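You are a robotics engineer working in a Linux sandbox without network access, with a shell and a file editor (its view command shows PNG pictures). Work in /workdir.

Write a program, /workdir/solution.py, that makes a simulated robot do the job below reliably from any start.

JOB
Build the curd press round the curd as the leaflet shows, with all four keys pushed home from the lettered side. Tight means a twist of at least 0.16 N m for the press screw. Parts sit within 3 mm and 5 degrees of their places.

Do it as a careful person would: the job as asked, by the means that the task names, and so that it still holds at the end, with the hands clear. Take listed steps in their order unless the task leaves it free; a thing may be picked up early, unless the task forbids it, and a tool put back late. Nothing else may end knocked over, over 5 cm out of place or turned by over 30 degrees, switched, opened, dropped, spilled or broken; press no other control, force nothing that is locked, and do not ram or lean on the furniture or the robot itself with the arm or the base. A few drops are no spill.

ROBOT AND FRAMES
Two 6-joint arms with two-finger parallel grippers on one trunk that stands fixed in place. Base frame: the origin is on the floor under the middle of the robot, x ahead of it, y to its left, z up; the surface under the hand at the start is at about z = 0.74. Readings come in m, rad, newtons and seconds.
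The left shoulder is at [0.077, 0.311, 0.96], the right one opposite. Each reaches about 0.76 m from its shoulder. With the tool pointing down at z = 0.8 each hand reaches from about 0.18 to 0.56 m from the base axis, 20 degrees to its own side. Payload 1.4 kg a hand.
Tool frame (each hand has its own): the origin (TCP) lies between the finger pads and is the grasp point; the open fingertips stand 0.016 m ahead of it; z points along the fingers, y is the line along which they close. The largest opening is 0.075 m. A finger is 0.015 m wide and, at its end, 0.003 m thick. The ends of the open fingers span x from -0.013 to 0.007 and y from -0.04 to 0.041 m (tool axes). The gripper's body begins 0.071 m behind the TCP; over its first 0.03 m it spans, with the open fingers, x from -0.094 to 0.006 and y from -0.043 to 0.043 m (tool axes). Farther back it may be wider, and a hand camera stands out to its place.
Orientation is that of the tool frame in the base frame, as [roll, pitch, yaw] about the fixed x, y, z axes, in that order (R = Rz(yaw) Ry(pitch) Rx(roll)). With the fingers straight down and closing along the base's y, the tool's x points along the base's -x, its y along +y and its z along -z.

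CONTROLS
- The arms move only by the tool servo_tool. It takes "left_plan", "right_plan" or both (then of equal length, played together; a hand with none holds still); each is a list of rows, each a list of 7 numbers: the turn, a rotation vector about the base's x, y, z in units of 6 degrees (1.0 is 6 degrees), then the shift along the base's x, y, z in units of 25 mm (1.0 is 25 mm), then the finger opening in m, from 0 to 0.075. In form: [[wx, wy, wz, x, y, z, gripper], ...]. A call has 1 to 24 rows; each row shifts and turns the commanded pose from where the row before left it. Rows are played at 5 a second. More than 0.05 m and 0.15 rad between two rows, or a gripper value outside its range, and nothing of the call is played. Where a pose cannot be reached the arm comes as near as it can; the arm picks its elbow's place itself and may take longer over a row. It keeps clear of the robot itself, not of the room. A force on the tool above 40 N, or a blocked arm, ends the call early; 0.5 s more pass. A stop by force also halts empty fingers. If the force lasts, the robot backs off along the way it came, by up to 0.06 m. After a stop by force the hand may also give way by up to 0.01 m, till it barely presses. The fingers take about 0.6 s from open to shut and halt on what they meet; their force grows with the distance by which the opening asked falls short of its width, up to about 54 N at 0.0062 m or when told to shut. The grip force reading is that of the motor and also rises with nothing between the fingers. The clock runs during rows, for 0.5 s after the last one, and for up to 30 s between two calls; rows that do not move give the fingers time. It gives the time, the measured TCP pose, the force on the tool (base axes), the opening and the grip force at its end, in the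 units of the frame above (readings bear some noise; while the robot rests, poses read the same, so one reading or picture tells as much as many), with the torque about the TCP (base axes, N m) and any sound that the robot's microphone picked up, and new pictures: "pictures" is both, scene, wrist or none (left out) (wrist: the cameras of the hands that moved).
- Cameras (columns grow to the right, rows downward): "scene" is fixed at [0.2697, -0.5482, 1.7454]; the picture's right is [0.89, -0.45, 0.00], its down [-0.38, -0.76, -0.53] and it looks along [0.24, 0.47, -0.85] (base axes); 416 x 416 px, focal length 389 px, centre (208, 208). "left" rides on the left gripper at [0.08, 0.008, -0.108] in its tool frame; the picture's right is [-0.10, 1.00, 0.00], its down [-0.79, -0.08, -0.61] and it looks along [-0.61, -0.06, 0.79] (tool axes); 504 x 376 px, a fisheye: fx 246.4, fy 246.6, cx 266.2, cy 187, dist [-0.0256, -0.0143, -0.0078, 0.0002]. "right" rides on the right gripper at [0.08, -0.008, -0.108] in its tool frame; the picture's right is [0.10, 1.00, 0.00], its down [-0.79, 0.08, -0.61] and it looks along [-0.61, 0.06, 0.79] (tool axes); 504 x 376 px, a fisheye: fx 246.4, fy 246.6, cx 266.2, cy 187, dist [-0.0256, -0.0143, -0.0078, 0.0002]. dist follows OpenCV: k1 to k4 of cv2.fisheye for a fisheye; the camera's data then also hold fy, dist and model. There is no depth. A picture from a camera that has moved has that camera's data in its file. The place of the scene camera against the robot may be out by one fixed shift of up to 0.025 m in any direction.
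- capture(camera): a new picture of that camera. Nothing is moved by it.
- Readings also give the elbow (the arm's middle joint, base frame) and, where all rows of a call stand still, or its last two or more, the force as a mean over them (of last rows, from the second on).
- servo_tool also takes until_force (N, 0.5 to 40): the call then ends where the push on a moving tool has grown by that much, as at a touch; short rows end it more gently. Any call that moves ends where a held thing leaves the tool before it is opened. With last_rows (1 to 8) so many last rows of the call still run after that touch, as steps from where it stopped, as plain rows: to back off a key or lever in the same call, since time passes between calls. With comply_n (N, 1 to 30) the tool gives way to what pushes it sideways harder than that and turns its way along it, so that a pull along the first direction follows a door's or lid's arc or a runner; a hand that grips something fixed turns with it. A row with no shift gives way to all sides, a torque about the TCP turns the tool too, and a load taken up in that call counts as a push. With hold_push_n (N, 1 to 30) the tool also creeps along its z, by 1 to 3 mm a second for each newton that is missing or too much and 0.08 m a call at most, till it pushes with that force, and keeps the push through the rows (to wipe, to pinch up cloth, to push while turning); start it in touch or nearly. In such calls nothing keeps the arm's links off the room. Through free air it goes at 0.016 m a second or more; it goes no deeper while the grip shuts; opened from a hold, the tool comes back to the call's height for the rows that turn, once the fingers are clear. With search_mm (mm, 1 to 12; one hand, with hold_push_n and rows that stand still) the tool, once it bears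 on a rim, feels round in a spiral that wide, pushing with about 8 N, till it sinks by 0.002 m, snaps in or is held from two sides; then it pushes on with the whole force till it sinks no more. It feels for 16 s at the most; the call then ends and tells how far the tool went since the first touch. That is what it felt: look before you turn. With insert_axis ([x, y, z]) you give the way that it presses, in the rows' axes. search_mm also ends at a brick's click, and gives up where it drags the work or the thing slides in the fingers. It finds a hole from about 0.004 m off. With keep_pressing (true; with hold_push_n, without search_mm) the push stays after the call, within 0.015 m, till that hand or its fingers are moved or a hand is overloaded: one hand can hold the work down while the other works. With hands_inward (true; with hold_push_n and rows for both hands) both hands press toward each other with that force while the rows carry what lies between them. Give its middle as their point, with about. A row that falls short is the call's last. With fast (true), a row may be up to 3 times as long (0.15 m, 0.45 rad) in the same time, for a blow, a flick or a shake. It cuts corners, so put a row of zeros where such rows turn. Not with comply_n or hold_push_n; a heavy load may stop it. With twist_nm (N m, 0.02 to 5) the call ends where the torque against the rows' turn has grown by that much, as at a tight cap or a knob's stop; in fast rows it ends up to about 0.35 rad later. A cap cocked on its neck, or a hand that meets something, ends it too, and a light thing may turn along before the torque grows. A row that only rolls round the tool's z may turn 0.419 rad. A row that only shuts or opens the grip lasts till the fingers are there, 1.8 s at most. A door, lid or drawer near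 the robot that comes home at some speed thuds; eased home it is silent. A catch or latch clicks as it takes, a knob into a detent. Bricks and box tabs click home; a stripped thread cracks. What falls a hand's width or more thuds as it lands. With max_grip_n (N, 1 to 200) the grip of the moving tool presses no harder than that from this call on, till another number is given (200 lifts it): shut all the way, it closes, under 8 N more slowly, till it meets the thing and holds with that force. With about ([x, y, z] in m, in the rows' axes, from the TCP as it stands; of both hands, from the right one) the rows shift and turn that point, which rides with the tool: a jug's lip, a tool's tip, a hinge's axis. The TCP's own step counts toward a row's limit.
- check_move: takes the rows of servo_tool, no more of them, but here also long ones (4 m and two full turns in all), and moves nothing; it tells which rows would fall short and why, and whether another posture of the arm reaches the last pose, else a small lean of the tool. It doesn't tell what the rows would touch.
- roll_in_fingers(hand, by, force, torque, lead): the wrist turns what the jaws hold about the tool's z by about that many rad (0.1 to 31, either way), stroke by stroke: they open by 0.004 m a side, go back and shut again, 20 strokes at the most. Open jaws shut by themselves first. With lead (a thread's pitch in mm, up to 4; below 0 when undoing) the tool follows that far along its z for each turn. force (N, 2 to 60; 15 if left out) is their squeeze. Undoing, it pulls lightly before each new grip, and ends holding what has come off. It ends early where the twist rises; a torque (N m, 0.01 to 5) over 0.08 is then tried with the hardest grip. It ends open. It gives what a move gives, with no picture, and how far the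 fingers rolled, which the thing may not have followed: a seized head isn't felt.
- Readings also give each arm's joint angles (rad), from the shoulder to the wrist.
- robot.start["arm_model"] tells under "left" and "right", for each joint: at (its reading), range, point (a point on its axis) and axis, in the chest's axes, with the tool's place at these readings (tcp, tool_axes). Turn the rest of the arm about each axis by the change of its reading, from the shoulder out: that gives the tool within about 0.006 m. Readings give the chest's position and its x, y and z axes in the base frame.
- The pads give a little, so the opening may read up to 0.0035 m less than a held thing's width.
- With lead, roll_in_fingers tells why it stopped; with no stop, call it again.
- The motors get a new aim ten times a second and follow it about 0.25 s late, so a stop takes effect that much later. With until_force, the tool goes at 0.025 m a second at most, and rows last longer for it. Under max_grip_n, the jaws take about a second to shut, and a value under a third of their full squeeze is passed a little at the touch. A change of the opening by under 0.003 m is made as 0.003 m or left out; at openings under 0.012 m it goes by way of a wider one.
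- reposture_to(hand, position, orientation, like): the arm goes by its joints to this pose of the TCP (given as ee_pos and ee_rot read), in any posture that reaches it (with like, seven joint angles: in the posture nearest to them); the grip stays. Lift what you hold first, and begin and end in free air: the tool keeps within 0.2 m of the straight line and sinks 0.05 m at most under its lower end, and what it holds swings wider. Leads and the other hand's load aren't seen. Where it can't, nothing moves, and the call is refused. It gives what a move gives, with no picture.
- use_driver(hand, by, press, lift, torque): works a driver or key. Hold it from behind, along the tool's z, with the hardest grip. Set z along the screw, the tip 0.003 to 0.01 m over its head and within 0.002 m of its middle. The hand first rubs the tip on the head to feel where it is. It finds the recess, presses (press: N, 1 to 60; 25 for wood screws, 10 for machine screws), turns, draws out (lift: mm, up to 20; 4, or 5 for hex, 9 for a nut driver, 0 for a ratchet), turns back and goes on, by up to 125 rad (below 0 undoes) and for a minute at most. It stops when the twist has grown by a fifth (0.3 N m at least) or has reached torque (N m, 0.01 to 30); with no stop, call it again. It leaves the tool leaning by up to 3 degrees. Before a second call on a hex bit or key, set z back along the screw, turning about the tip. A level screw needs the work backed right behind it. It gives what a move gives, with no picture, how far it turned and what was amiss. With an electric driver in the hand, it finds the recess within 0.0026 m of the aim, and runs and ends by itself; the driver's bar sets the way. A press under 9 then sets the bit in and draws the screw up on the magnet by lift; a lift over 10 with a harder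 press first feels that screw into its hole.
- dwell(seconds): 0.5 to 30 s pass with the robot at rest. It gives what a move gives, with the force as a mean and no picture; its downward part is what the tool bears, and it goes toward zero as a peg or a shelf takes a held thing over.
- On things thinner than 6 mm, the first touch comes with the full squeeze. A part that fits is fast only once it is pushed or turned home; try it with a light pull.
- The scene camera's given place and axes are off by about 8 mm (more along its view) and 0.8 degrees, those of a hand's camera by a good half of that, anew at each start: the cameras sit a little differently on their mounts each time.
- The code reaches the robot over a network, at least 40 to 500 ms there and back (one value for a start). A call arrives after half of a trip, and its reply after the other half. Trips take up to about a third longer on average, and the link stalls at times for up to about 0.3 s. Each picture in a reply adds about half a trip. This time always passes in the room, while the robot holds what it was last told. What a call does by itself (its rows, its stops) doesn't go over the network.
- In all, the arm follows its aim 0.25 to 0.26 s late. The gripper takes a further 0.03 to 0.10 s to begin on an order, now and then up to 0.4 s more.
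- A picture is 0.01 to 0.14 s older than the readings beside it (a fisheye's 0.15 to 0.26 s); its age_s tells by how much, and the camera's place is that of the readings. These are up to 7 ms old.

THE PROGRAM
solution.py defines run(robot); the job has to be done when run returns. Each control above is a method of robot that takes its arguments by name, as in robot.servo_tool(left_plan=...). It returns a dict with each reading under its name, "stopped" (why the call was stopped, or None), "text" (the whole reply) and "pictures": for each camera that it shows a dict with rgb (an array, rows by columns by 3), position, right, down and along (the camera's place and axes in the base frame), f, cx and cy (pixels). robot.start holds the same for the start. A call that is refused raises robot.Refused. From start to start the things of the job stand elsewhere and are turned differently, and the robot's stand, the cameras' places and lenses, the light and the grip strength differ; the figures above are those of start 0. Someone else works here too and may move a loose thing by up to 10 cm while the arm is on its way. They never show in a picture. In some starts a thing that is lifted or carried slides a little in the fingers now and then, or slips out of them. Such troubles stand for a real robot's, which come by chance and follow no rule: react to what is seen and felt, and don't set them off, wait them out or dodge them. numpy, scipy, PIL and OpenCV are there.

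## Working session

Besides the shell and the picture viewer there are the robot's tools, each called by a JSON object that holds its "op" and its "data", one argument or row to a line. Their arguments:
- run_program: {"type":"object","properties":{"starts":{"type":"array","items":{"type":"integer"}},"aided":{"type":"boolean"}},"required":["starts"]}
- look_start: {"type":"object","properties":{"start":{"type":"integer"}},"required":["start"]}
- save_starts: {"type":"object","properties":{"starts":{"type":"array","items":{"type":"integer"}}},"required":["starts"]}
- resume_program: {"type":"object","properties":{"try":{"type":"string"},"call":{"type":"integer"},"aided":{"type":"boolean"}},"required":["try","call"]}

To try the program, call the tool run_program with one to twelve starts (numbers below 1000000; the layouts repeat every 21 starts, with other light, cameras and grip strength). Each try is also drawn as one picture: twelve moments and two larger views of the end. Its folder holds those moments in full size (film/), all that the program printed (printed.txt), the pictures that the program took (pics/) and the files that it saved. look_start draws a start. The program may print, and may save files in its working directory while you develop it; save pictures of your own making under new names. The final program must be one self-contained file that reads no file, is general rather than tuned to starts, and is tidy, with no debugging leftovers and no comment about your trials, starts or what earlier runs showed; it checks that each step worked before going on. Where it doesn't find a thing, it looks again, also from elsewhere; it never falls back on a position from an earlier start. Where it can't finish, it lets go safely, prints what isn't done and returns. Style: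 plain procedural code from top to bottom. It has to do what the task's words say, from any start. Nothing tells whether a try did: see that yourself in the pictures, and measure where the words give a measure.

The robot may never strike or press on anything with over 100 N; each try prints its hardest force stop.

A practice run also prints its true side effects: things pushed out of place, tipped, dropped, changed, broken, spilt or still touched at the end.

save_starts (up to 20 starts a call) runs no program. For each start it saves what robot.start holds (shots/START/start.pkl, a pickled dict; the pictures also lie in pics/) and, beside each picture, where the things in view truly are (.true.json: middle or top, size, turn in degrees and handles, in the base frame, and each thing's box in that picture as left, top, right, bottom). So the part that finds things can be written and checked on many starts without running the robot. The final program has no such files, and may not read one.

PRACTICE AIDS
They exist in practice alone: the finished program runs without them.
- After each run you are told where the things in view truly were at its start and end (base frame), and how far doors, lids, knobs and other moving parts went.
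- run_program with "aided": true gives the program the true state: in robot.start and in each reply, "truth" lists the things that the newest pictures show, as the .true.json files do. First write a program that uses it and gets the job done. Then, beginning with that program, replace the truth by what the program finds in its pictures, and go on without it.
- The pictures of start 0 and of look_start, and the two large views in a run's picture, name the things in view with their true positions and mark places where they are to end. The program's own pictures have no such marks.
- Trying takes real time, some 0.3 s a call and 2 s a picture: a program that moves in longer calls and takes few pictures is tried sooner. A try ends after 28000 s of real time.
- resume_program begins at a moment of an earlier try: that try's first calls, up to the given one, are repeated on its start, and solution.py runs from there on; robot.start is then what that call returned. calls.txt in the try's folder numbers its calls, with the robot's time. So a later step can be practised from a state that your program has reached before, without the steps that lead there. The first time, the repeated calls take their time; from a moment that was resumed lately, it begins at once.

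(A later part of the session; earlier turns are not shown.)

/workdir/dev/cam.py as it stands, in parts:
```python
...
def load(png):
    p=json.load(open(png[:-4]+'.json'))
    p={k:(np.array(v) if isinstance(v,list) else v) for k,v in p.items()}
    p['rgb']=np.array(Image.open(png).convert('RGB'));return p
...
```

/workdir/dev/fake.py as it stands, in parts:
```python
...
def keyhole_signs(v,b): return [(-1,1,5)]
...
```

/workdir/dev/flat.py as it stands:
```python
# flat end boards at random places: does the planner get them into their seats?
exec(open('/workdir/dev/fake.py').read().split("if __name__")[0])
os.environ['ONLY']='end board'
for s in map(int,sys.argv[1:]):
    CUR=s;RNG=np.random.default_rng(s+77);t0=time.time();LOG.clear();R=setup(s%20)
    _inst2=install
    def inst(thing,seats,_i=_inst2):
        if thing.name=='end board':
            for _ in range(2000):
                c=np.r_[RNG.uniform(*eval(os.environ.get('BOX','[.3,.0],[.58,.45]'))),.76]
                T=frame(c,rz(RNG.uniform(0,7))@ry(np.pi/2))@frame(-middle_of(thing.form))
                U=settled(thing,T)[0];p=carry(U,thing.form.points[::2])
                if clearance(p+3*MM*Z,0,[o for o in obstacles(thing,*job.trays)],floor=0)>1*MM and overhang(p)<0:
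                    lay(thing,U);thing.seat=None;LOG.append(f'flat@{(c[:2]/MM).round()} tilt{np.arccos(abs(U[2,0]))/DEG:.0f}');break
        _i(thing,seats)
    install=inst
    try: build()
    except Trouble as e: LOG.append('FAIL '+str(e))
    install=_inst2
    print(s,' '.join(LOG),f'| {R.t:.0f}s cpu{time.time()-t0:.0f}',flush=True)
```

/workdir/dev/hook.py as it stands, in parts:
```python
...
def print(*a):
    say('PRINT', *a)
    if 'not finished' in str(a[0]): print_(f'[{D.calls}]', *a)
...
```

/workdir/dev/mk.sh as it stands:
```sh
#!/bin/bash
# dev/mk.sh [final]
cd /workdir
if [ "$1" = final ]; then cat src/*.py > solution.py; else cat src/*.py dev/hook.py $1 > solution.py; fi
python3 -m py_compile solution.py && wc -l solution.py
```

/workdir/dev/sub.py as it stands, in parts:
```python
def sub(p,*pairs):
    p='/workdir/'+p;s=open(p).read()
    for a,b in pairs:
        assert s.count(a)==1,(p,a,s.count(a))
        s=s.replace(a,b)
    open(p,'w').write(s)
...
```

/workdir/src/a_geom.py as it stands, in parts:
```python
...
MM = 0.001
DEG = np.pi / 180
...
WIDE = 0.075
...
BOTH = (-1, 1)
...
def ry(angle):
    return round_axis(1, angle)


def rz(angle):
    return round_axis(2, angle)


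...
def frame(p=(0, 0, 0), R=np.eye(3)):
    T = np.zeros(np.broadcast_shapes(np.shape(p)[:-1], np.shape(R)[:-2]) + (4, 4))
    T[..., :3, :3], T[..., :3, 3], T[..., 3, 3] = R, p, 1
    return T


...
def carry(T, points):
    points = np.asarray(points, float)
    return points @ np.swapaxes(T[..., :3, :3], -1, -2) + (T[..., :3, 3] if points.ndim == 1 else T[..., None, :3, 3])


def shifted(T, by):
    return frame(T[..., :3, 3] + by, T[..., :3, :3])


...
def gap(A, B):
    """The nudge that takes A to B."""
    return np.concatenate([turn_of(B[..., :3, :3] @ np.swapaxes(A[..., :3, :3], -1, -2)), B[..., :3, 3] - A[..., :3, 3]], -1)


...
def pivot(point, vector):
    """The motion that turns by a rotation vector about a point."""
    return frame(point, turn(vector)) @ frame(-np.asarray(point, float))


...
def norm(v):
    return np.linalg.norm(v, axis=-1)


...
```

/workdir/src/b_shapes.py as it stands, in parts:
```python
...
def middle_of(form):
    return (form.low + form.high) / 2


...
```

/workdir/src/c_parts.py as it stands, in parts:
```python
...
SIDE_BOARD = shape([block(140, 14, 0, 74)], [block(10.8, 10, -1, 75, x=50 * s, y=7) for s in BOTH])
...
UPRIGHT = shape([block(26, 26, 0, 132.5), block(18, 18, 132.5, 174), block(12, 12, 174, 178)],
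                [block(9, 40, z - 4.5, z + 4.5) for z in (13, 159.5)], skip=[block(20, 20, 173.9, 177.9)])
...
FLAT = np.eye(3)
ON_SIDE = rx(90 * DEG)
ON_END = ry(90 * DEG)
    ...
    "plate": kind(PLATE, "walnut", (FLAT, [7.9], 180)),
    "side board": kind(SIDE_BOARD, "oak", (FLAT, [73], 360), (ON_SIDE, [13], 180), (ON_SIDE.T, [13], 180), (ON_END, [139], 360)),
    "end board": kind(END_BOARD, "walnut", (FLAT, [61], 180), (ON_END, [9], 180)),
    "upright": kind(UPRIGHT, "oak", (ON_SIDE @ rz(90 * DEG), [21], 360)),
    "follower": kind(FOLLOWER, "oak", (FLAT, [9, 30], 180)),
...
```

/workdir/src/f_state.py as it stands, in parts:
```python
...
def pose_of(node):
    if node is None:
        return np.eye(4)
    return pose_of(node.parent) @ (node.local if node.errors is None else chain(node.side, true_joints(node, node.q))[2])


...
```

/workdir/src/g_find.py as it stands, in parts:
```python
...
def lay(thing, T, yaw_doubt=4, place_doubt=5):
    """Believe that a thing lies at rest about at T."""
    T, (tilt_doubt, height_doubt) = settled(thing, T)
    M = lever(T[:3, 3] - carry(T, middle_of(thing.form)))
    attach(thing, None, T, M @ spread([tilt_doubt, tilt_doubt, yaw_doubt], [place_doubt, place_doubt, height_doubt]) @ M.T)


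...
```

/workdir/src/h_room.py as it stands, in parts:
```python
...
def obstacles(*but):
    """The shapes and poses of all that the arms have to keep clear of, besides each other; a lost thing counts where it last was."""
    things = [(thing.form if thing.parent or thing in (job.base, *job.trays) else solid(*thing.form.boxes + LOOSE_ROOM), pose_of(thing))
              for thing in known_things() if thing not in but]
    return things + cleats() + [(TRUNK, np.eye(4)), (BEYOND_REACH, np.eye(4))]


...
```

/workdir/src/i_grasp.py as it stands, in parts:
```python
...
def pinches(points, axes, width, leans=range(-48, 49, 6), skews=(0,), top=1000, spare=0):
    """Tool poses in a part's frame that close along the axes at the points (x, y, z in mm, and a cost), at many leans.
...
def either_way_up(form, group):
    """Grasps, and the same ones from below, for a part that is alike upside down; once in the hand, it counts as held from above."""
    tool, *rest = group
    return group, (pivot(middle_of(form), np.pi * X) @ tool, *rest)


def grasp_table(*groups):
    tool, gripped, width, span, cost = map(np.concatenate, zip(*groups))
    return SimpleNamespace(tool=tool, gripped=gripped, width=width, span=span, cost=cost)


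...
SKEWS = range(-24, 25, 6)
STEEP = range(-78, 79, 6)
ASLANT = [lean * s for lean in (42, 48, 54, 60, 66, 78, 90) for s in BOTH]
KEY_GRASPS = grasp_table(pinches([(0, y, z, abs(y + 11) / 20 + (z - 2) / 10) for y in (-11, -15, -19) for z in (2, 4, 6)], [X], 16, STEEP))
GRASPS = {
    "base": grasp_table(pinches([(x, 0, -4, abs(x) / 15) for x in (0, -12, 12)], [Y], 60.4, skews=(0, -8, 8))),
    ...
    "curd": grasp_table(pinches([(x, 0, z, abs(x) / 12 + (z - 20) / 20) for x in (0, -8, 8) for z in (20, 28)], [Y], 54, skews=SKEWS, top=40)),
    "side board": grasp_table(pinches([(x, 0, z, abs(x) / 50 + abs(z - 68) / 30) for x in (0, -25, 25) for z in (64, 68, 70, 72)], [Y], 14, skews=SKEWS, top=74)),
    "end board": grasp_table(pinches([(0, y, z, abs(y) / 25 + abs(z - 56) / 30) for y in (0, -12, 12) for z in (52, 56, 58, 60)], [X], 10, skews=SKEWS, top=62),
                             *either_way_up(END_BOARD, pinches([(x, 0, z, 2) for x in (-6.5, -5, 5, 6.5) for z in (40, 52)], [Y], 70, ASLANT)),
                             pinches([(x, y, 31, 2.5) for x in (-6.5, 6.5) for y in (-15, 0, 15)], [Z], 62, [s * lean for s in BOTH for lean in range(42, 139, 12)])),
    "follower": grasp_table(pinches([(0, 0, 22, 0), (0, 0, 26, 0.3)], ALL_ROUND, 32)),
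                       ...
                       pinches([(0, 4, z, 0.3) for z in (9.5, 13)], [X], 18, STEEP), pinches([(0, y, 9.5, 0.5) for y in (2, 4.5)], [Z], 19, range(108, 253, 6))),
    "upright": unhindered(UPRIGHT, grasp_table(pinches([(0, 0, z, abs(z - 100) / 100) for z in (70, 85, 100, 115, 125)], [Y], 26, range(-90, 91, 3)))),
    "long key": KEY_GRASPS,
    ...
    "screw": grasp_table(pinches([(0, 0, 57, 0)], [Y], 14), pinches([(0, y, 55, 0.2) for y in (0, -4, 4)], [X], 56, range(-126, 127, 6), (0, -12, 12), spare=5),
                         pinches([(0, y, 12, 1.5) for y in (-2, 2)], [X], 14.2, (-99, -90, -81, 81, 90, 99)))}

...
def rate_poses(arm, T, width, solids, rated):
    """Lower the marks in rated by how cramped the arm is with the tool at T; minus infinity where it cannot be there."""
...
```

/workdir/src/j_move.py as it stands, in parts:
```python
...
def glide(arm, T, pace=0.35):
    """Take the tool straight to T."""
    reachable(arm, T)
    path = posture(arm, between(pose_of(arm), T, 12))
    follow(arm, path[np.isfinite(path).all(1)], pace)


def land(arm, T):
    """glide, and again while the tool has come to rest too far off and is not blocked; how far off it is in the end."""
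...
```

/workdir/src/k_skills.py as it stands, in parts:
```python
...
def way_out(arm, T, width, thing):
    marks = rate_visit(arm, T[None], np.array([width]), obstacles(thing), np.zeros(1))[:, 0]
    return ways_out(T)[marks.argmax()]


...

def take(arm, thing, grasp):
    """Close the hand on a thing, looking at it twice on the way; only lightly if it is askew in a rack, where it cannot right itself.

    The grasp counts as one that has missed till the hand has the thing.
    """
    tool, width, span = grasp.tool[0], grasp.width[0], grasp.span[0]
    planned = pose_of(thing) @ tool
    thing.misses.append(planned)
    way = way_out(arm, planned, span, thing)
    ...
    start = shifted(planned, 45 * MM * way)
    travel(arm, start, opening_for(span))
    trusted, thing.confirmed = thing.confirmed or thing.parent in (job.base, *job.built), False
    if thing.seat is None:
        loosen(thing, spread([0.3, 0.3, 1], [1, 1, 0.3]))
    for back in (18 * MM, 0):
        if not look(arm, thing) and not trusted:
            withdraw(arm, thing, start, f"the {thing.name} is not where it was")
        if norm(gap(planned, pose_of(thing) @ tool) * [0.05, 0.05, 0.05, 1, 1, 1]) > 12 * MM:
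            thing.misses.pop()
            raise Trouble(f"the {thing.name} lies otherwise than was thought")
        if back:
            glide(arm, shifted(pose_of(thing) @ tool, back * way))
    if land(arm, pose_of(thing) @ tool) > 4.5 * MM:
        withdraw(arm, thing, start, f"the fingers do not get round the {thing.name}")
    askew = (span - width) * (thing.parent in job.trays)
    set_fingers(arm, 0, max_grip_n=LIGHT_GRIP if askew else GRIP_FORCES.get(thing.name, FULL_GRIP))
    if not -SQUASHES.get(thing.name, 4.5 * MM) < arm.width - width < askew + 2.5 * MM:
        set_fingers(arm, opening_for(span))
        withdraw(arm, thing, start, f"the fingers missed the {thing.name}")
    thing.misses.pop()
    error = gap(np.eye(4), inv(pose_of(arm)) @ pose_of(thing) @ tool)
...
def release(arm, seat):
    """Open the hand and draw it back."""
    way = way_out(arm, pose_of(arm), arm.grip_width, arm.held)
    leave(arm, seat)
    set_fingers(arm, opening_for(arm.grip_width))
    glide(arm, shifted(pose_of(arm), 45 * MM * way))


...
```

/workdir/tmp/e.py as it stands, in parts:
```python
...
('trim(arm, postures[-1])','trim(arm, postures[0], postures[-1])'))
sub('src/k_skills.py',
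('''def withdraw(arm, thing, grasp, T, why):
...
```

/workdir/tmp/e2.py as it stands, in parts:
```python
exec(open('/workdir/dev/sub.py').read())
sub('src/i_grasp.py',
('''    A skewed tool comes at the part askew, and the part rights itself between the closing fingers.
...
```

```bash
cd /workdir; for r in 024 025 026 027 028 029; do n=$(ls -d runs/${r}_* | wc -l); echo "== $r ($n)"; for d in runs/${r}_*; do f=$d/log.txt; [ -f $f ] || f=$d/printed.txt; if ! grep -q FORCED $f; then grep -h "slipped" $f | sed 's/.*again: the //; s/ slipped.*//' | tr '\n' ',' ; fi; done; echo; done; sed -n 1,60p dev/fake.py
```

```text
== 024 (1)

== 025 (1)

== 026 (12)

== 027 (12)

== 028 (12)

== 029 (12)
beam,end board,base,end board,upright,
# kinematic stand-in for the robot: checks planning and control flow, no pictures
exec(open('/workdir/dev/study.py').read().split('H2=')[0])
class Fake:
    class Refused(Exception): pass
    def __init__(s,start):
        s.start=start;s.T={h:read_pose(start,h) for h in HANDS};s.w={h:.075 for h in HANDS};s.screw=None;s.t=0;s.calls=0;s.pics=0
    def servo_tool(s,left_plan=None,right_plan=None,**o):
        for h,p in zip(HANDS,(left_plan,right_plan)):
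            for r in p or []:
                six=np.array(r[:6])*ROW_UNITS;assert norm(six[:3])<.15 and norm(six[3:])<.05
                s.T[h]=nudged(s.T[h],six);s.w[h]=r[6] if r[6]>0 else s.width;s.t+=.2
        s.t+=.8;s.calls+=1;r={'stopped':None,'text':''}
        for h in HANDS:
            r[h+'_ee_pos']=s.T[h][:3,3];r[h+'_ee_rot']=Rotation.from_matrix(s.T[h][:3,:3]).as_euler('xyz');r[h+'_gripper_width']=s.w[h]
            r[h+'_contact_force']=r[h+'_ft_torque']=[0,0,.6*(s.screw is not None and over_pad(s.screw)<0)];r[h+'_joint angles']=None
        return r
JOINT_FLEX=JOINT_FLEX*0;JOINT_BACKLASH=JOINT_BACKLASH*0;JOINT_STICKING=JOINT_STICKING*1e-3;JOINT_STIFFNESS=JOINT_STIFFNESS*1e4
LOG=[]
def look(arm,*things):
    job.robot.pics+=1;return [t for t in things if is_known(t)]
def observe(v,t): pass
def keyhole_signs(v,b): return [(-1,1,5)]
_take=take
def take(arm,thing,grasp):
    job.robot.width=grasp.width[0]
    if STRESS and thing.name in LOOSE and not hasattr(thing,'moved') and RNG.random()<.6:
        thing.moved=True
        for _ in range(200):
            d=RNG.uniform(.03,.1)*rz(RNG.uniform(0,7))@X;T=pose_of(thing);c=carry(T,middle_of(thing.form))
            U=settled(thing,shifted(pivot(c,Z*RNG.normal(0,.3))@T,d))[0];p=carry(U,thing.form.points[::3])
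            if clearance(p+2*MM*Z,0,obstacles(thing,*job.trays),floor=0)>4*MM and .27<(c+d)[0]<.6 and p[:,0].min()>.22 and abs((c+d)[1])<.52 and np.ptp(ground(p))==0:
                lay(thing,U);thing.seat=None;LOG.append('mv');raise Trouble('m')
    _take(arm,thing,grasp)
    if STRESS:
        p=PAD_POINT*Z;k=.3 if thing.name in('base','beam') else 1
        thing.local=shifted(pivot(p,RNG.normal(0,[.5,3,.5])*DEG*k)@thing.local,RNG.normal(0,[1.2,.2,1.2])*MM)
STRESS=int(os.environ.get('STRESS',0));LOOSE=('curd','plate','follower','pad','beam','screw')
def seek(thing): thing.lost=False;return True
def agreement(thing,T): return 1.0
_tighten=tighten
def tighten(screw,spare):
    job.robot.screw=screw;return bool(os.environ.get("ONLY")) or _tighten(screw,spare)
_plan=plan_move
def plan_move(thing,seats):
    t0=time.time();P=_plan(thing,seats)
    if thing.parent not in job.arms: LOG.append(f"{thing.name[:2]}{P.arm.name[0].upper()}{abs(P.mark):.1f}"+('' if P.seat in seats else '>'))
    return P
_poke=poke
def poke(key):
    job.robot.width=0;_poke(key);LOG.append('poke')
_bv=best_view
def best_view(arm,points,slant,screens=(),nearest=0):
    c,T=_bv(arm,points,slant,screens,nearest)
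    if T is None: LOG.append('noview')
    if len(screens) and c>5: LOG.append(f'w{c:.1f}')
    return c,T
_install=install
def install(thing,seats):
    only=os.environ.get('ONLY')
    if only and thing.name not in only.split(','):grep: runs/026_start0/printed.txt: No such file or directory
grep: runs/026_start0/printed.txt: No such file or directory
grep: runs/026_start1/printed.txt: No such file or directory
grep: runs/026_start1/printed.txt: No such file or directory
grep: runs/026_start23/printed.txt: No such file or directory
grep: runs/026_start23/printed.txt: No such file or directory
grep: runs/026_start27/printed.txt: No such file or directory
grep: runs/026_start27/printed.txt: No such file or directory
grep: runs/026_start29/printed.txt: No such file or directory
grep: runs/026_start29/printed.txt: No such file or directory
grep: runs/026_start30/printed.txt: No such file or directory
grep: runs/026_start30/printed.txt: No such file or directory
grep: runs/026_start35/printed.txt: No such file or directory
grep: runs/026_start35/printed.txt: No such file or directory
grep: runs/026_start39/printed.txt: No such file or directory
grep: runs/026_start39/printed.txt: No such file or directory
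grep: runs/026_start4/printed.txt: No such file or directory
grep: runs/026_start4/printed.txt: No such file or directory
grep: runs/026_start40/printed.txt: No such file or directory
grep: runs/026_start40/printed.txt: No such file or directory
grep: runs/026_start5/printed.txt: No such file or directory
grep: runs/026_start5/printed.txt: No such file or directory
grep: runs/026_start7/printed.txt: No such file or directory
grep: runs/026_start7/printed.txt: No such file or directory
grep: runs/027_start27/printed.txt: No such file or directory
grep: runs/027_start27/printed.txt: No such file or directory
grep: runs/027_start35/printed.txt: No such file or directory
grep: runs/027_start35/printed.txt: No such file or directory
grep: runs/027_start4/printed.txt: No such file or directory
grep: runs/027_start4/printed.txt: No such file or directory
grep: runs/027_start45/printed.txt: No such file or directory
grep: runs/027_start45/printed.txt: No such file or directory
grep: runs/027_start52/printed.txt: No such file or directory
grep: runs/027_start52/printed.txt: No such file or directory
grep: runs/027_start53/printed.txt: No such file or directory
grep: runs/027_start53/printed.txt: No such file or directory
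grep: runs/027_start54/printed.txt: No such file or directory
grep: runs/027_start54/printed.txt: No such file or directory
grep: runs/027_start55/printed.txt: No such file or directory
grep: runs/027_start55/printed.txt: No such file or directory
grep: runs/027_start57/printed.txt: No such file or directory
grep: runs/027_start57/printed.txt: No such file or directory
grep: runs/027_start58/printed.txt: No such file or directory
grep: runs/027_start58/printed.txt: No such file or directory
grep: runs/027_start59/printed.txt: No such file or directory
grep: runs/027_start59/printed.txt: No such file or directory
grep: runs/027_start60/printed.txt: No such file or directory
grep: runs/027_start60/printed.txt: No such file or directory
grep: runs/028_start20/printed.txt: No such file or directory
grep: runs/028_start20/printed.txt: No such file or directory
grep: runs/028_start61/printed.txt: No such file or directory
grep: runs/028_start61/printed.txt: No such file or directory
grep: runs/028_start63/printed.txt: No such file or directory
grep: runs/028_start63/printed.txt: No such file or directory
grep: runs/028_start64/printed.txt: No such file or directory
grep: runs/028_start64/printed.txt: No such file or directory
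grep: runs/028_start65/printed.txt: No such file or directory
grep: runs/028_start65/printed.txt: No such file or directory
grep: runs/028_start66/printed.txt: No such file or directory
grep: runs/028_start66/printed.txt: No such file or directory
grep: runs/028_start67/printed.txt: No such file or directory
grep: runs/028_start67/printed.txt: No such file or directory
grep: runs/028_start68/printed.txt: No such file or directory
grep: runs/028_start68/printed.txt: No such file or directory
grep: runs/028_start69/printed.txt: No such file or directory
grep: runs/028_start69/printed.txt: No such file or directory
grep: runs/028_start70/printed.txt: No such file or directory
grep: runs/028_start70/printed.txt: No such file or directory
grep: runs/028_start71/printed.txt: No such file or directory
grep: runs/028_start71/printed.txt: No such file or directory
grep: runs/028_start72/printed.txt: No such file or directory
grep: runs/028_start72/printed.txt: No such file or directory
```

```bash
cd /workdir; grep -hE "slipped|STOPPED" runs/02[6-8]_*/log.txt | cut -c1-150 | head -30; echo; grep -H . runs/029_*/printed.txt | cut -c1-170 | head -60; sed -n 60,100p dev/fake.py
```

```text
runs/029_start73/printed.txt:Trying again: the follower is not where it was
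runs/029_start73/printed.txt:Trying again: the screw is not where it was
runs/029_start74/printed.txt:Trying again: the base is not where it was
runs/029_start74/printed.txt:Trying again: the curd lies otherwise than was thought
runs/029_start74/printed.txt:Trying again: the beam slipped out of the fingers
runs/029_start75/printed.txt:Trying again: the other arm is in the way of the left one
runs/029_start77/printed.txt:Trying again: the other arm is in the way of the left one
runs/029_start79/printed.txt:Trying again: the follower is not where it was
runs/029_start80/printed.txt:Trying again: the end board slipped out of the fingers
runs/029_start80/printed.txt:Trying again: the fingers missed the end board
runs/029_start80/printed.txt:Trying again: the fingers missed the end board
runs/029_start80/printed.txt:Trying again: the end board lies otherwise than was thought
runs/029_start80/printed.txt:Trying again: the fingers missed the end board
runs/029_start80/printed.txt:Trying again: the fingers missed the end board
runs/029_start80/printed.txt:Trying again: the fingers missed the end board
runs/029_start80/printed.txt:Trying again: the fingers missed the end board
runs/029_start80/printed.txt:Trying again: the fingers missed the end board
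runs/029_start80/printed.txt:Trying again: the fingers missed the end board
runs/029_start80/printed.txt:Trying again: the end board lies otherwise than was thought
runs/029_start80/printed.txt:Trying again: the fingers missed the end board
runs/029_start80/printed.txt:The press is not finished: the end board could not be put in its place. Not in place: end board, end board, follower, pad, long key, long key
runs/029_start81/printed.txt:Trying again: the base slipped out of the fingers
runs/029_start81/printed.txt:Trying again: the fingers do not get round the beam
runs/029_start82/printed.txt:Trying again: the end board slipped out of the fingers
runs/029_start82/printed.txt:Trying again: something lies where the pad was to be put down
runs/029_start82/printed.txt:Trying again: something lies where the pad was to be put down
runs/029_start82/printed.txt:Trying again: something lies where the pad was to be put down
runs/029_start82/printed.txt:Trying again: something lies where the pad was to be put down
runs/029_start82/printed.txt:Trying again: something lies where the pad was to be put down
runs/029_start82/printed.txt:Trying again: something lies where the pad was to be put down
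runs/029_start82/printed.txt:Trying again: something lies where the pad was to be put down
runs/029_start82/printed.txt:Trying again: something lies where the pad was to be put down
runs/029_start82/printed.txt:Trying again: something lies where the pad was to be put down
runs/029_start82/printed.txt:Trying again: something lies where the pad was to be put down
runs/029_start82/printed.txt:Trying again: something lies where the pad was to be put down
runs/029_start82/printed.txt:Trying again: something lies where the pad was to be put down
runs/029_start82/printed.txt:The press is not finished: the pad could not be put in its place. Not in place: pad, long key, long key, short key, short key, upright, uprig
runs/029_start82/printed.txt:Trying again: something lies where the pad was to be put down
runs/029_start82/printed.txt:Trying again: something lies where the pad was to be put down
runs/029_start82/printed.txt:Trying again: something lies where the pad was to be put down
runs/029_start82/printed.txt:Trying again: something lies where the pad was to be put down
runs/029_start82/printed.txt:Trying again: something lies where the pad was to be put down
runs/029_start82/printed.txt:Trying again: something lies where the pad was to be put down
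runs/029_start82/printed.txt:Trying again: something lies where the pad was to be put down
runs/029_start82/printed.txt:Trying again: something lies where the pad was to be put down
runs/029_start82/printed.txt:Trying again: something lies where the pad was to be put down
runs/029_start82/printed.txt:Trying again: something lies where the pad was to be put down
runs/029_start82/printed.txt:Trying again: something lies where the pad was to be put down
runs/029_start82/printed.txt:Trying again: something lies where the pad was to be put down
runs/029_start82/printed.txt:The left hand is not clear.
runs/029_start84/printed.txt:Trying again: the upright slipped out of the fingers
    if only and thing.name not in only.split(','):
        attach(thing,seats[0].on,seats[0].local,np.zeros((6,6)));thing.seat=seats[0];thing.seats=seats;job.built+=[thing]*(thing is not job.base);return
    try: _install(thing,seats)
    except Trouble:
        dump(f'/workdir/tmp/fail_{STRESS}_{CUR}_{thing.name[:3]}.pkl',thing,seats);LOG.append('FAIL');attach(thing,seats[0].on,seats[0].local,np.zeros((6,6)));thing.seat=seats[0]
        for a in job.arms: a.held=None
def print(*a,**k):
    if str(a[0]).startswith('Trying'):
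        m='['+a[0][14:]+']'
        if m not in LOG[-3:] and m!='[m]': LOG.append(m)
    else: __builtins__.print(*a,**k)
def dump(p,thing,seats):
    import pickle
    pickle.dump(([(t.name,pose_of(t)) for t in known_things()],known_things().index(thing),[a.errors for a in job.arms],getattr(thing,'origin',None)),open(p,'wb'))
def setup(s,flip=False):
    by=world(s);R=Fake(survey(s)[0]);job.robot=R;job.base=by['base'][0];job.trays.sort(key=lambda t:t.name)
    if flip: job.base.local=job.base.local@frame(R=rz(np.pi))
    for a in job.arms: a.q_seen,a.command,a.opening,a.slack=a.q,a.q,WIDE,np.zeros(6)
    job.berth,job.in_the_way,job.tight=BERTH,None,False
    m=np.mean([t.local[:2,3] for t in job.trays],0);job.top=np.array([[m[0]-.195,m[1]-.6],[.8,m[1]+.6]])
    for a in job.arms: a.hoped=np.inf
    if 'pad' not in by: t=add_thing('pad',1);t.lost=False;t.local=frame([.4,.25,.75])
    ex=pk(f'/workdir/dev/extra{s}.pkl');ref=job.trays[1].local
    if 'screw' not in by: t=add_thing('screw',-1);t.lost=False;t.local=ref@ex['screw']
    t=add_thing('holder',-1);t.lost=False;t.local=ref@frame(np.array([-87.4,-98.8,0])*MM)
    for t in parts('pad'): lay(t,t.local)
    for a in job.arms if STRESS else (): a.errors[:6]=RNG.normal(0,1.3*DEG,6)
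    return R
if __name__=='__main__':
    for s in map(int,sys.argv[1:]):
        CUR=s;RNG=np.random.default_rng(s+1000*STRESS);t0=time.time();LOG.clear();R=setup(s%100,s>=100)
        try: build()
        except Trouble as e: LOG.append('FAIL '+str(e))
        print(s,(pose_of(job.base)[:2,3]/MM).round(),round(job.top[0,0]/MM),' '.join(LOG),f'| {R.t:.0f}s {R.calls}c {R.pics}p cpu{time.time()-t0:.0f}',flush=True)grep: runs/02[6-8]_*/log.txt: No such file or directory
```

```bash
cd /workdir; cat dev/sub.py; sed -n 1,144p src/h_room.py; python3 - <<'E'
import json,glob
for t in json.load(open(glob.glob('/workdir/shots/0/pics/*scene*.true.json')[0]))[:40] if isinstance(json.load(open(glob.glob('/workdir/shots/0/pics/*scene*.true.json')[0])),list) else []:
    if 'board' in t['name']: print(t)
E
```

```text
def sub(p,*pairs):
    p='/workdir/'+p;s=open(p).read()
    for a,b in pairs:
        assert s.count(a)==1,(p,a,s.count(a))
        s=s.replace(a,b)
    open(p,'w').write(s)
def span(p,a,b=None):
    s=open('/workdir/'+p).read();return s[s.index(a):s.index(b) if b else None]


# ---------------------------------------------------------------- room to move

def solid(*blocks):
    return SimpleNamespace(boxes=np.array(blocks), low=np.min(blocks, (0, 1)), high=np.max(blocks, (0, 1)))


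TRUNK = solid(block(280, 860, 800, 865, x=28), block(70, 70, 860, 1500, x=-30))
BEYOND_REACH = solid(*[block(400, 800, 740, top, x=near + 200, y=y) for near, top, y in ((690, 785, -400), (710, 835, -400), (740, 1000, -400), (760, 1000, 400))])
LINK = solid(block(300, 80, -40, 75, x=125))
BERTH = 50 * MM
LOOSE_ROOM = np.array([[-1.5], [1.5]]) * MM


def gripper_solid(opening):
    reach = opening / MM / 2
    return solid(*[block(8 - back, thick, top, bottom, x=(8 + back) / 2, y=s * (reach + thick / 2)) for s in BOTH
                   for back, thick, top, bottom in ((-16, 4, 2, 16), (-30, 7, -14, 2), (-50, 15, -35, -14), (-78, 24, -60, -35))],
                 block(106, 100, -101, -60, x=-41), block(76, 76, -275, -101, x=-44), block(115, 40, -150, -100, x=48))


def gripper_balls(opening):
    """Balls, as x, y, z and radius in the tool's frame, that cover the gripper."""
    balls = [(x, s * (opening / MM / 2 + r), z, r) for s in BOTH
             for z, back, r in ((15.3, -8, 1.5), (8, -13, 2), (0, -20, 2.6), (-10, -28, 3.2), (-22, -38, 5), (-36, -54, 8), (-50, -70, 11.5))
             for x in np.linspace(back + r, 9 - r, 4)]
    balls += [(x, s * (opening / MM / 2 + y), z, 5) for s in BOTH for x, y, z in ((4, 19, -56), (-72, 19, -56), (-92, 19, -65), (-92, 5, -65))]
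    balls += [(x, y, -76, 20) for x in (-78, -53, -28, -3) for y in (-34, 0, 34)]
    balls += [(-44, 0, -110, 48), (-44, 0, -160, 48), (87, 0, -117, 28), (55, 0, -128, 18), (25, 0, -135, 18)]
    return np.array(balls) * MM


def posture(arm, T):
    """The joint readings at which the tool truly is at T."""
    return joints_for(arm.side, inv(pose_of(arm.parent)) @ T) - true_joints(arm, 0)


def tool_at(arm, q):
    return pose_of(arm.parent) @ chain(arm.side, true_joints(arm, q))[2]


def arm_solids(arm, q, opening):
    axes, points, T = chain(arm.side, true_joints(arm, q))
    shoulder = pose_of(arm.parent)
    links = [(unit(b - a), a) for a, b in zip(points[1:3], points[2:4])]
    return [(gripper_solid(opening), shoulder @ T)] + [
        (LINK, shoulder @ frame(start, np.column_stack([way, axes[1], np.cross(way, axes[1])]))) for way, start in links]


def other_arm(arm):
    return job.arms[arm is job.arms[0]]


def cleats():
    return [(solid(*CLEATS[hand]), tray.local) for hand, tray in zip(HANDS, job.trays) if tray.local is not None]


def obstacles(*but):
    """The shapes and poses of all that the arms have to keep clear of, besides each other; a lost thing counts where it last was."""
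    things = [(thing.form if thing.parent or thing in (job.base, *job.trays) else solid(*thing.form.boxes + LOOSE_ROOM), pose_of(thing))
              for thing in known_things() if thing not in but]
    return things + cleats() + [(TRUNK, np.eye(4)), (BEYOND_REACH, np.eye(4))]


def box_distance(points, low, high):
    beyond = np.maximum(low.astype(np.float32) - points, points - high.astype(np.float32))
    outside = np.maximum(beyond, 0)
    return np.sqrt(np.einsum("ij,ij->i", outside, outside)) + np.minimum(np.maximum(np.maximum(beyond[:, 0], beyond[:, 1]), beyond[:, 2]), 0)


def clearance(centres, radii, solids, far=50 * MM, floor=TABLE):
    """For each set of balls, the least distance to the table and the solids, up to far."""
    flat = centres.reshape(-1, 3).astype(np.float32)
    radii = np.broadcast_to(radii, centres.shape[:-1]).ravel().astype(np.float32)
    room = np.minimum(flat[:, 2] - floor - radii, far)
    for form, T in solids:
        corners = carry(T, corners_of([np.array([form.low, form.high])])[0])
        near = np.arange(len(flat))
        for axis in (2, 1, 0):
            near = near[np.abs(flat[near, axis] - corners[:, axis].mean()) < np.ptp(corners[:, axis]) / 2 + radii[near] + far]
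        local = carry(inv(T), flat[near]).astype(np.float32)
        for box in form.boxes if len(near) else ():
            room[near] = np.minimum(room[near], box_distance(local, *box) - radii[near])
    return room.reshape(centres.shape[:-1]).min(-1, initial=far)


def arm_room(arm, q, opening, solids, load=(), **bounds):
    """The clearance of an arm at each of the postures q; load are points that ride with the tool."""
    _, points, T = chain(arm.side, true_joints(arm, q))
    balls = np.vstack([gripper_balls(opening), np.pad(np.reshape(load, (-1, 3)), ((0, 0), (0, 1)))])
    links = [points[..., 2, :] + share * (points[..., 3, :] - points[..., 2, :]) for share in (0, 0.25, 0.5, 0.75, 1)]
    centres = np.concatenate([carry(T, balls[:, :3]), np.stack(links, -2)], -2)
    return clearance(carry(pose_of(arm.parent), centres), np.r_[balls[:, 3], [55 * MM] * 5], solids, **bounds)


def arm_gap(arm, q, solids):
    """How much more than their berth lies between an arm at each of the postures q and the solids of the other one."""
    return arm_room(arm, q, WIDE, solids, load_of(arm), far=job.berth + 30 * MM, floor=0) - job.berth


def load_of(arm):
    if arm.held is None:
        return ()
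    return carry(arm.held.local, thinned(arm.held.form.points, 150))


def raised(arm, q, height, inward):
    """A posture with the tool higher up and nearer the shoulder, leaning outward as far as that takes."""
    T = tool_at(arm, q)
    across = unit(np.cross(T[:3, 3] - pose_of(arm.parent)[:3, 3], Z))
    options = posture(arm, nudged(T, np.array([[*across * lean, *(np.cross(across, Z) * inward + height * Z)] for lean in np.arange(0, 1, 0.1)])))
    possible = (leeway(options) > min(0.05, leeway(q)) - 1e-6) & (np.abs(options - q).max(1) < 1.5)
    return options[possible.argmax()] if possible.any() else q - [0, height / 0.4, 0, 0, 0, 0]


def arch(start, over_start, over_goal, goal):
    t = np.linspace(0, 1, 16 + int(np.abs(goal - start) @ [25, 25, 20, 10, 10, 8]))[:, None]
    s = 1 - t
    return s ** 5 * start + (5 * s ** 4 * t + 10 * s ** 3 * t ** 2) * over_start + (10 * s ** 2 * t ** 3 + 5 * s * t ** 4) * over_goal + t ** 5 * goal


def route(arm, goal, opening):
    """Postures that lead clear of everything to the posture goal, arching as high as needed; None if there are none."""
    other, load, ends = other_arm(arm), load_of(arm), np.array([arm.q, goal])
    solids, screens = obstacles(arm.held), arm_solids(other, other.q, other.width)

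    def rooms(q):
        return np.array([arm_room(arm, q, opening, solids, load) - 20 * MM, arm_gap(arm, q, screens)])

    at_ends = rooms(ends)[:, None]
    lifts = np.array([(0, 0), (30, 0), (60, 0), (100, 0), (70, 60), (150, 0), (140, 100), (220, 0), (200, 160)]) * MM
    overs = [[raised(arm, q, *lift) for lift in lifts] for q in ends]
    best = -7 * MM, None
    for i, j in sorted(itertools.product(range(len(lifts)), repeat=2), key=lambda pair: pair[0] ** 2 + pair[1] ** 2):
        path = arch(arm.q, overs[0][i], overs[1][j], goal)
        if leeway(path).min() < min(0.03, leeway(ends).min()) - 0.01:
            continue
        away = norm(tool_at(arm, path)[:, None, :3, 3] - tool_at(arm, ends)[:, :3, 3])
        spare = (rooms(path) - np.minimum(0, (at_ends - 1 * MM + 0.15 * away).min(-1))).min()
        best = max(best, (spare, path), key=lambda pair: pair[0])
        if spare >= -1e-6:
            break
    return best[1]
```

```bash
cd /workdir; cat > tmp/e1.py <<'E'
exec(open('dev/sub.py').read())
sub('dev/fake.py',("return [(-1,1,5)]","return [(1,1,5)]"))
sub('src/i_grasp.py',
 ("return group, (pivot(middle_of(form), np.pi * X) @ tool, *rest)","return group, (pivot(middle_of(form), np.pi * Y) @ tool, *rest)"),
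 ("ASLANT = [lean * s for lean in (42, 48, 54, 60, 66, 78, 90) for s in BOTH]\n",
  "ASLANT = [lean * s for lean in (42, 48, 54, 60, 66, 78, 90) for s in BOTH]\nFROM_THE_SIDE = [lean * s for lean in range(42, 139, 12) for s in BOTH]\n"),
 ("[Y], 14, skews=SKEWS, top=74)),",
  "[Y], 14, skews=SKEWS, top=74),\n                              *either_way_up(SIDE_BOARD, pinches([(x, y, 37, 2) for x in (0, -25, 25) for y in (-7, -5, 5, 7)], [Z], 74, range(0, 360, 12)))),"),
 ("[Z], 62, [s * lean for s in BOTH for lean in range(42, 139, 12)])),","[Z], 62, FROM_THE_SIDE)),"),
 ('''grasp_table(pinches([(0, 0, z, abs(z - 100) / 100) for z in (70, 85, 100, 115, 125)], [Y], 26, range(-90, 91, 3)))),''',
  '''grasp_table(pinches([(0, 0, z, abs(z - 100) / 100) for z in (70, 85, 100, 115, 125)], [Y], 26, range(-90, 91, 3)),
                                               pinches([(0, 0, z, 1.5) for z in (85, 100, 115)], [X], 26, range(-90, 91, 6)))),'''),
 ("(-99, -90, -81, 81, 90, 99)))}","(-99, -90, -81, 81, 90, 99)), pinches([(0, y, 32, 2.5) for y in (-2, 2)], [Z], 64, range(0, 360, 12)))}"),
)
sub('src/k_skills.py',
 ('''def take(arm, thing, grasp):''','''def is_snug(width):
    return width > WIDE - 3 * MM


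def hook(arm, thing, T):
    """Get round a thing that barely fits the hand: one finger draws it along while the other swings down past its far edge; where the tool is then."""
    inward = np.outer(BOTH, T[:3, 1])
    tilted = np.array([pivot(carry(T, 16 * MM * Z) - way * WIDE / 2, 12 * DEG * np.cross(way, Z)) @ T for way in inward])
    k = rate_poses(arm, shifted(tilted, -4 * MM * inward), np.full(2, WIDE), obstacles(thing), np.zeros(2)).argmax()
    for along, height in ((-4, 12), (-4, 0), (3, 0)):
        land(arm, shifted(tilted[k], (along * inward[k] + height * Z) * MM))
    return shifted(T, 7 * MM * inward[k])


def is_rolled(view, upright):
    """Whether a picture shows by the keyholes that an upright lies a quarter turn from how it is believed to."""
    sign, shows, weight = np.array(keyhole_signs(view, upright)).T
    return sign * shows @ weight < -0.4 * max(weight.sum(), 6)


def take(arm, thing, grasp):'''),
 ('''        if norm(gap(planned, pose_of(thing) @ tool) * [0.05''','''        if thing.form is UPRIGHT and thing.parent is None and is_rolled(arm.view, thing):
            lay(thing, pose_of(thing) @ frame(R=rz(90 * DEG)), 1.5, 1.5)
        if norm(gap(planned, pose_of(thing) @ tool) * [0.05'''),
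 ('''    if land(arm, pose_of(thing) @ tool) > 4.5 * MM:''','''    if land(arm, hook(arm, thing, pose_of(thing) @ tool) if is_snug(width) else pose_of(thing) @ tool) > 4.5 * MM:'''),
 ('''    """Open the hand and draw it back."""
    way = way_out(arm, pose_of(arm), arm.grip_width, arm.held)
''','''    """Open the hand and draw it back; straight up from a thing that the open fingers still brush."""
    away = 90 * MM * Z if is_snug(arm.grip_width) else 45 * MM * way_out(arm, pose_of(arm), arm.grip_width, arm.held)
'''),
 ("    glide(arm, shifted(pose_of(arm), 45 * MM * way))\n","    glide(arm, shifted(pose_of(arm), away))\n"),
)
E
python3 tmp/e1.py; dev/mk.sh; sed -n 1,40p dev/study.py; grep -n "^WIDE\|^TABLE\|^TRAY" src/*.py
```

```text
2870 solution.py
exec(open('/workdir/dev/det.py').read().split('def detect_all')[0])
def world(s):
    S=survey(s);fresh(S[0]);job.trays=[];by={}
    for n,T,tilt in truth_poses(S):
        t=add_thing(NAME[n]);t.local=T;t.lost=False;t.tilt=tilt;by.setdefault(t.name,[]).append(t)
        if 'tray' in t.name: job.trays.append(t)
    for t in job.things:
        if t.name in('curd','plate','follower','beam') and t.tilt>2: t.local=settled(t,t.local)[0]
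        if 'key' in t.name: t.local=frame(carry(t.local,middle_of(t.form)),job.trays[1].local[:3,:3]@rz(-np.pi/2))@frame(-middle_of(t.form))
    return by
H2=[rz(0),rz(np.pi)];H4=[rz(k*np.pi/2) for k in range(4)];K4=[ry(k*np.pi/2) for k in range(4)]
def steps(by):
    o=lambda n:sorted(by[n],key=lambda t:t.local[0,3]) if n in by else []
    L=[(by['plate'][0],[((0,0,-3),R) for R in H2],-Z,3),(by['curd'][0],[((0,0,8),R) for R in H2],-Z,5)]
    L+=[(o('side board')[0],[((0,-37.4,-12),H2[0])],-Z,12),(o('side board')[1],[((0,37.4,-12),H2[1])],-Z,12)]
    L+=[(t,[((50*s,0,0),R) for R in H2],-Z,62) for t,s in zip(o('end board'),(1,-1))]
    L+=[(by['follower'][0],[((0,0,48),R) for R in H2],-Z,14)]
    L+=[(t,[((0,0,71),rz(a)) for a in np.arange(0,6.28,np.pi/2)],-Z,8) for t in o('pad')]
    L+=[(t,[((100*s,0,-32),R) for R in H2],-Z,32) for t,s in zip(o('upright'),(1,-1))]
    for t,s in zip(o('long key'),(1,-1)):
        L+=[(t,[((100*s,-65-30,-18.7),R) for R in K4],Y,58),(t,[((100*s,-65,-18.7),R) for R in K4],Y,15)]
    L+=[(by['beam'][0],[((0,0,100.5),R) for R in H2],-Z,46)]
    L+=[(t,[((100*s,-20,127.5),R) for R in K4],Y,31) for t,s in zip(o('short key'),(1,-1))]
    return L
def trial(s,x,y,yaw,only=None,verbose=False):
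    by=world(s);base=by['base'][0];out=[]
    for dy in sorted(np.arange(-.1,.1,.005),key=abs):
        B=frame([x,y+dy,.785],rz(yaw*DEG))
        if clearance(carry(B,BASE.points[::5])[None]+.005*Z,0,[(t.form,t.local) for t in job.things if t is not base],.03)[0]>.0049 and clearance(carry(B,BASE.points[::5])[None]+.02*Z,0,[(t.form,shifted(t.local,.015*Z)) for t in job.things if t is not base],.03)[0]>.015: break
    base.local=B;out.append(f'y{B[1,3]:.3f}')
    for t,places,way,depth in steps(by):
        seats=[seat_on(base,p,R,way,depth) for p,R in places]
        msg=t.name[:2]
        for _ in range(3*(only is None or t.name in only)):
            try: P=plan_move(t,seats)
            except Trouble: msg+='X';break
            msg+=f'{P.arm.name[0].upper()}{abs(P.mark):.1f}'
            if verbose:
                T0=t.local@P.grasp.tool[0];T1=seat_pose(P.seat)@P.grasp.gripped[0]
                print(t.name,round(P.mark,2),'pt',np.round(carry(P.grasp.gripped[0],PAD_POINT*Z)/MM),'lean',round(np.arccos(-T0[2,2])/DEG),round(np.arccos(-T1[2,2])/DEG),'camlow',T0[2,0]<0,T1[2,0]<0,T1[:3,3],posture(P.arm,T1).round(2))
src/a_geom.py:19:TABLE = 0.74
src/a_geom.py:20:TRAY = 0.75
src/a_geom.py:21:WIDE = 0.075
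src/c_parts.py:36:TRAYS = {"left": shape([block(276.6, 291.3, -10, 0)], step=5), "right": shape([block(283, 288.6, -10, 0)], step=5)}
```

```bash
cd /workdir; python3 - <<'E'
s=open('dev/flat.py').read()
s=s.replace("os.environ['ONLY']='end board'","WHAT=os.environ['ONLY']=os.environ.get('WHAT','end board')")
s=s.replace("thing.name=='end board'","thing.name==WHAT")
s=s.replace("@ry(np.pi/2))","@{'end board':ON_END,'side board':[ON_SIDE,ON_SIDE.T][RNG.integers(2)],'upright':ON_SIDE,'screw':ON_SIDE}[WHAT])")
s=s.replace("tilt{np.arccos(abs(U[2,0]))/DEG:.0f}","tilt{np.arccos(np.abs(U[2,:3]).max())/DEG:.0f}")
open('dev/flat.py','w').write(s)
E
(WHAT='side board' BOX='[.33,.0],[.55,.45]' timeout 550 python3 dev/flat.py 0 1 2 3 4 5 > tmp/o1.txt 2>&1 &  WHAT='upright' BOX='[.33,-.45],[.55,-.1]' timeout 550 python3 dev/flat.py 0 1 2 3 4 5 > tmp/o2.txt 2>&1; wait); cat tmp/o1.txt tmp/o2.txt
```

```text
0 flat@[503. 248.] tilt0 siL5.8> siR1.0 flat@[400. 176.] tilt6 siL6.9> siL0.8> siL0.2 w5.1 | 232s cpu13
1 flat@[422. 412.] tilt0 siL3.6> siL0.7 flat@[521. 105.] tilt0 siL6.7> siL6.7> siL7.1> siL7.5> siL7.9> siL8.3> siL8.7> siL9.1> siL9.5> siL9.9> siL10.3> siL10.7> FAIL | 514s cpu105
2 flat@[390. 425.] tilt7 siL3.4> siL0.7 flat@[440. 437.] tilt5 siL6.7> siL6.7> siL7.1> siL7.5> siL7.9> siL8.3> siL8.7> siL9.1> siL9.5> siL9.9> siL10.3> siL10.7> FAIL | 487s cpu94
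3 flat@[501. 335.] tilt5 siL4.0> siL0.7 flat@[438. 334.] tilt0 siL6.7> siL6.7> siL7.1> siL7.5> siL7.9> siL8.3> siL8.7> siL9.1> siL9.5> siL9.9> siL10.3> siL10.7> FAIL | 515s cpu84
4 flat@[403. 313.] tilt0 siL3.4> siL0.7 flat@[402. 435.] tilt7 siL6.7> siL6.7> siL7.1> siL7.5> siL7.9> siL8.3> siL8.7> siL9.1> siL9.5> siL9.9> siL10.3> siL10.7> FAIL | 458s cpu75
5 flat@[420. 423.] tilt6 siL3.4> siL0.7 flat@[397. 428.] tilt5 siL6.7> siL6.7> siL7.1> siL7.5> siL7.9> siL8.3> siL8.7> siL9.1> siL9.5> siL9.9> siL10.3> siL10.7> FAIL | 471s cpu96
0 flat@[ 543. -152.] tilt9 [no hand can take the upright to its place] FAIL flat@[ 491. -259.] tilt0 upR1.7 | 86s cpu20
1 flat@[ 416. -426.] tilt0 upR1.8 flat@[ 371. -434.] tilt0 [no hand can take the upright to its place] FAIL | 84s cpu18
2 flat@[ 340. -222.] tilt0 upR1.7 flat@[ 363. -159.] tilt4 upL2.4 | 134s cpu6
3 flat@[ 492. -444.] tilt0 upR3.1 flat@[ 456. -391.] tilt0 upR1.7 | 135s cpu8
4 flat@[ 402. -112.] tilt0 upR1.7 flat@[ 536. -182.] tilt6 upR1.9 | 134s cpu7
5 flat@[ 417. -178.] tilt13 upL2.4 w5.4 flat@[ 467. -401.] tilt0 upR1.9 | 130s cpu8
```

```bash
cd /workdir; cat > tmp/e2.py <<'E'
exec(open('dev/sub.py').read())
sub('src/i_grasp.py',
 ("*either_way_up(SIDE_BOARD, pinches([(x, y, 37, 2) for x in (0, -25, 25) for y in (-7, -5, 5, 7)], [Z], 74, range(0, 360, 12)))),",
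  "pinches([(x, y, 37, 2) for x in (0, -25, 25) for y in (-7, -5, 5, 7)], [Z], 74, range(0, 360, 12))),"))
sub('src/c_parts.py',
 ('''(FLAT, [73], 360), (ON_SIDE, [13], 180), (ON_SIDE.T, [13], 180), (ON_END, [139], 360)),''',
  '''(FLAT, [73], 360), (ON_SIDE, [13], 180), (ON_SIDE.T, [13], 180), (ON_END, [139], 360), (ON_END.T, [139], 360)),'''))
E
python3 tmp/e2.py; dev/mk.sh; (WHAT='side board' BOX='[.33,.0],[.55,.45]' timeout 550 python3 dev/flat.py 0 1 2 3 4 5 > tmp/o1.txt 2>&1 &  WHAT='side board' BOX='[.33,.0],[.55,.45]' timeout 550 python3 dev/flat.py 6 7 8 9 10 11 > tmp/o2.txt 2>&1; wait); cat tmp/o1.txt tmp/o2.txt
```

```text
2870 solution.py
0 flat@[503. 248.] tilt0 siL7.9> siL1.2> siL0.2 flat@[400. 176.] tilt6 siL7.1> siL2.1> siL0.2 w5.1 | 239s cpu23
1 flat@[422. 412.] tilt0 siL3.6> siL0.7 flat@[521. 105.] tilt0 siL6.7> siL3.5> siL0.7 | 228s cpu20
2 flat@[390. 425.] tilt7 siL3.5> siL0.7 flat@[440. 437.] tilt5 siL3.5> siR1.1 | 204s cpu10
3 flat@[501. 335.] tilt5 siL4.0> siL0.7 flat@[438. 334.] tilt0 siL6.4> siL1.2 | 211s cpu12
4 flat@[403. 313.] tilt0 siL3.4> siL0.7 flat@[402. 435.] tilt7 siL3.5> siL0.7 w5.0 | 208s cpu11
5 flat@[420. 423.] tilt6 siL3.4> siL0.7 flat@[397. 428.] tilt5 siL3.5> siL0.7 | 200s cpu10
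6 flat@[454. 313.] tilt5 siL3.5> siL0.7 flat@[450. 432.] tilt5 siL3.5> siL0.7 w5.0 | 204s cpu13
7 flat@[392. 127.] tilt0 siR4.1> siL0.9 flat@[527. 178.] tilt9 siL7.7> siL6.7> siL1.2> siL0.2 w5.0 | 256s cpu30
8 flat@[340. 352.] tilt0 siL4.0> siL0.8 flat@[446. 123.] tilt6 siL3.9> siR0.8 | 210s cpu12
9 flat@[411. 357.] tilt0 siL4.7> siL1.4> siL0.7 flat@[376. 366.] tilt0 siL3.6> siL0.7 | 231s cpu15
10 flat@[456. 353.] tilt0 siL3.4> siL0.7 flat@[440. 329.] tilt0 siL3.6> siL0.7 | 202s cpu9
11 flat@[375. 316.] tilt0 siL3.5> siL0.7 flat@[399. 274.] tilt0 siL3.4> siL0.7 w5.0 | 201s cpu11
```

```bash
cd /workdir; cat > tmp/e2.py <<'E'
exec(open('dev/sub.py').read())
sub('src/c_parts.py',
 ('''(ON_SIDE @ rz(90 * DEG), [21], 360)),''','''(ON_SIDE @ rz(90 * DEG), [21], 360), (ON_SIDE, [21], 360)),'''))
E
python3 tmp/e2.py; dev/mk.sh; (ONLY='side board,upright,screw' timeout 570 python3 dev/fake.py 0 1 2 3 4 5 6 7 8 9 > tmp/o1.txt 2>&1 &  ONLY='side board,upright,screw' timeout 570 python3 dev/fake.py 10 11 12 13 14 15 16 17 18 19 > tmp/o2.txt 2>&1; wait); cat tmp/o1.txt tmp/o2.txt
```

```text
2870 solution.py
0 [420.   0.] 237 siL0.2 siL0.4 w5.0 upR1.4> upL0.1 upR0.4 scR0.5 | 304s 121c 78p cpu10
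1 [420.  -5.] 279 siL0.8 siL1.3 w5.0 upR1.3> upL0.1 upR0.4 scR0.6 | 300s 121c 78p cpu10
2 [430. -20.] 300 siL0.8 siL1.2 w5.1 upR1.3> upL0.1 upR0.5 scR1.2> scR0.4 | 323s 131c 83p cpu15
3 [420.   0.] 291 siL0.6 siL1.1 upR0.4 upR0.8 scR2.4> scR0.4 | 283s 112c 72p cpu15
4 [440.   0.] 300 siL0.7 siL1.3 w5.1 upR0.4 upR0.4 scR0.8 | 261s 101c 67p cpu7
5 [420. -40.] 275 siL0.4 siL1.1 upR1.3> upL0.1 upR0.4 scR0.4 | 300s 119c 78p cpu10
6 [420. -20.] 290 siL0.3 siL1.0 w5.1 upR0.5 upR1.1 scR0.0 | 253s 99c 67p cpu7
7 [420.   0.] 227 siL0.3 siL0.2 w5.0 upR1.3> upL0.1 upR0.4 scR2.3 | 304s 121c 78p cpu13
8 [420.   0.] 245 siL0.2 siL0.2 w5.1 upR0.4 upR0.5 scR0.4 | 254s 100c 67p cpu7
9 [420.   0.] 279 siL0.3 siL1.1 w5.0 upR0.4 upR0.4 scR0.8 | 259s 101c 67p cpu7
10 [420.   0.] 283 siL0.3 siL1.1 upR0.4 upR0.5 scR1.4> scR0.4 | 290s 114c 72p cpu13
11 [420. -10.] 282 siL0.2 siL1.0 w5.1 upR0.4 upR0.4 scR0.0 | 255s 100c 67p cpu7
12 [420.   0.] 222 siL0.6 siL0.2 w5.1 upR1.3> upL0.1 upR0.4 scR1.7 | 304s 121c 78p cpu12
13 [420.   0.] 234 siL0.2 siL0.2 w5.0 upR1.4> upL0.1 upR0.4 scR0.4 | 305s 121c 78p cpu10
14 [420.   0.] 280 siL0.3 siL0.9 upR0.4 upR0.4 scR1.4 | 255s 100c 67p cpu11
15 [420.   0.] 280 siL0.2 siL0.9 w5.1 upR1.4 upR1.2 scR0.5 | 251s 100c 67p cpu8
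16 [420.   0.] 229 siL0.2 siL0.2 w5.1 upR0.4 upR0.4 scR0.4 | 262s 101c 67p cpu8
17 [430. -15.] 297 siL0.7 siL1.1 w5.1 upR1.3> upL0.4 upR0.7 scR2.1 | 290s 114c 72p cpu12
18 [460.   0.] 324 siL1.3> siL0.3 siL1.9> siL0.2 upR1.1> upL0.1 upR0.3 scR0.7 | 354s 145c 88p cpu13
19 [420.   0.] 238 siL0.2 siL0.2 w5.0 upR2.1> upL0.1 upR1.0 scR0.4 | 295s 119c 78p cpu10
```

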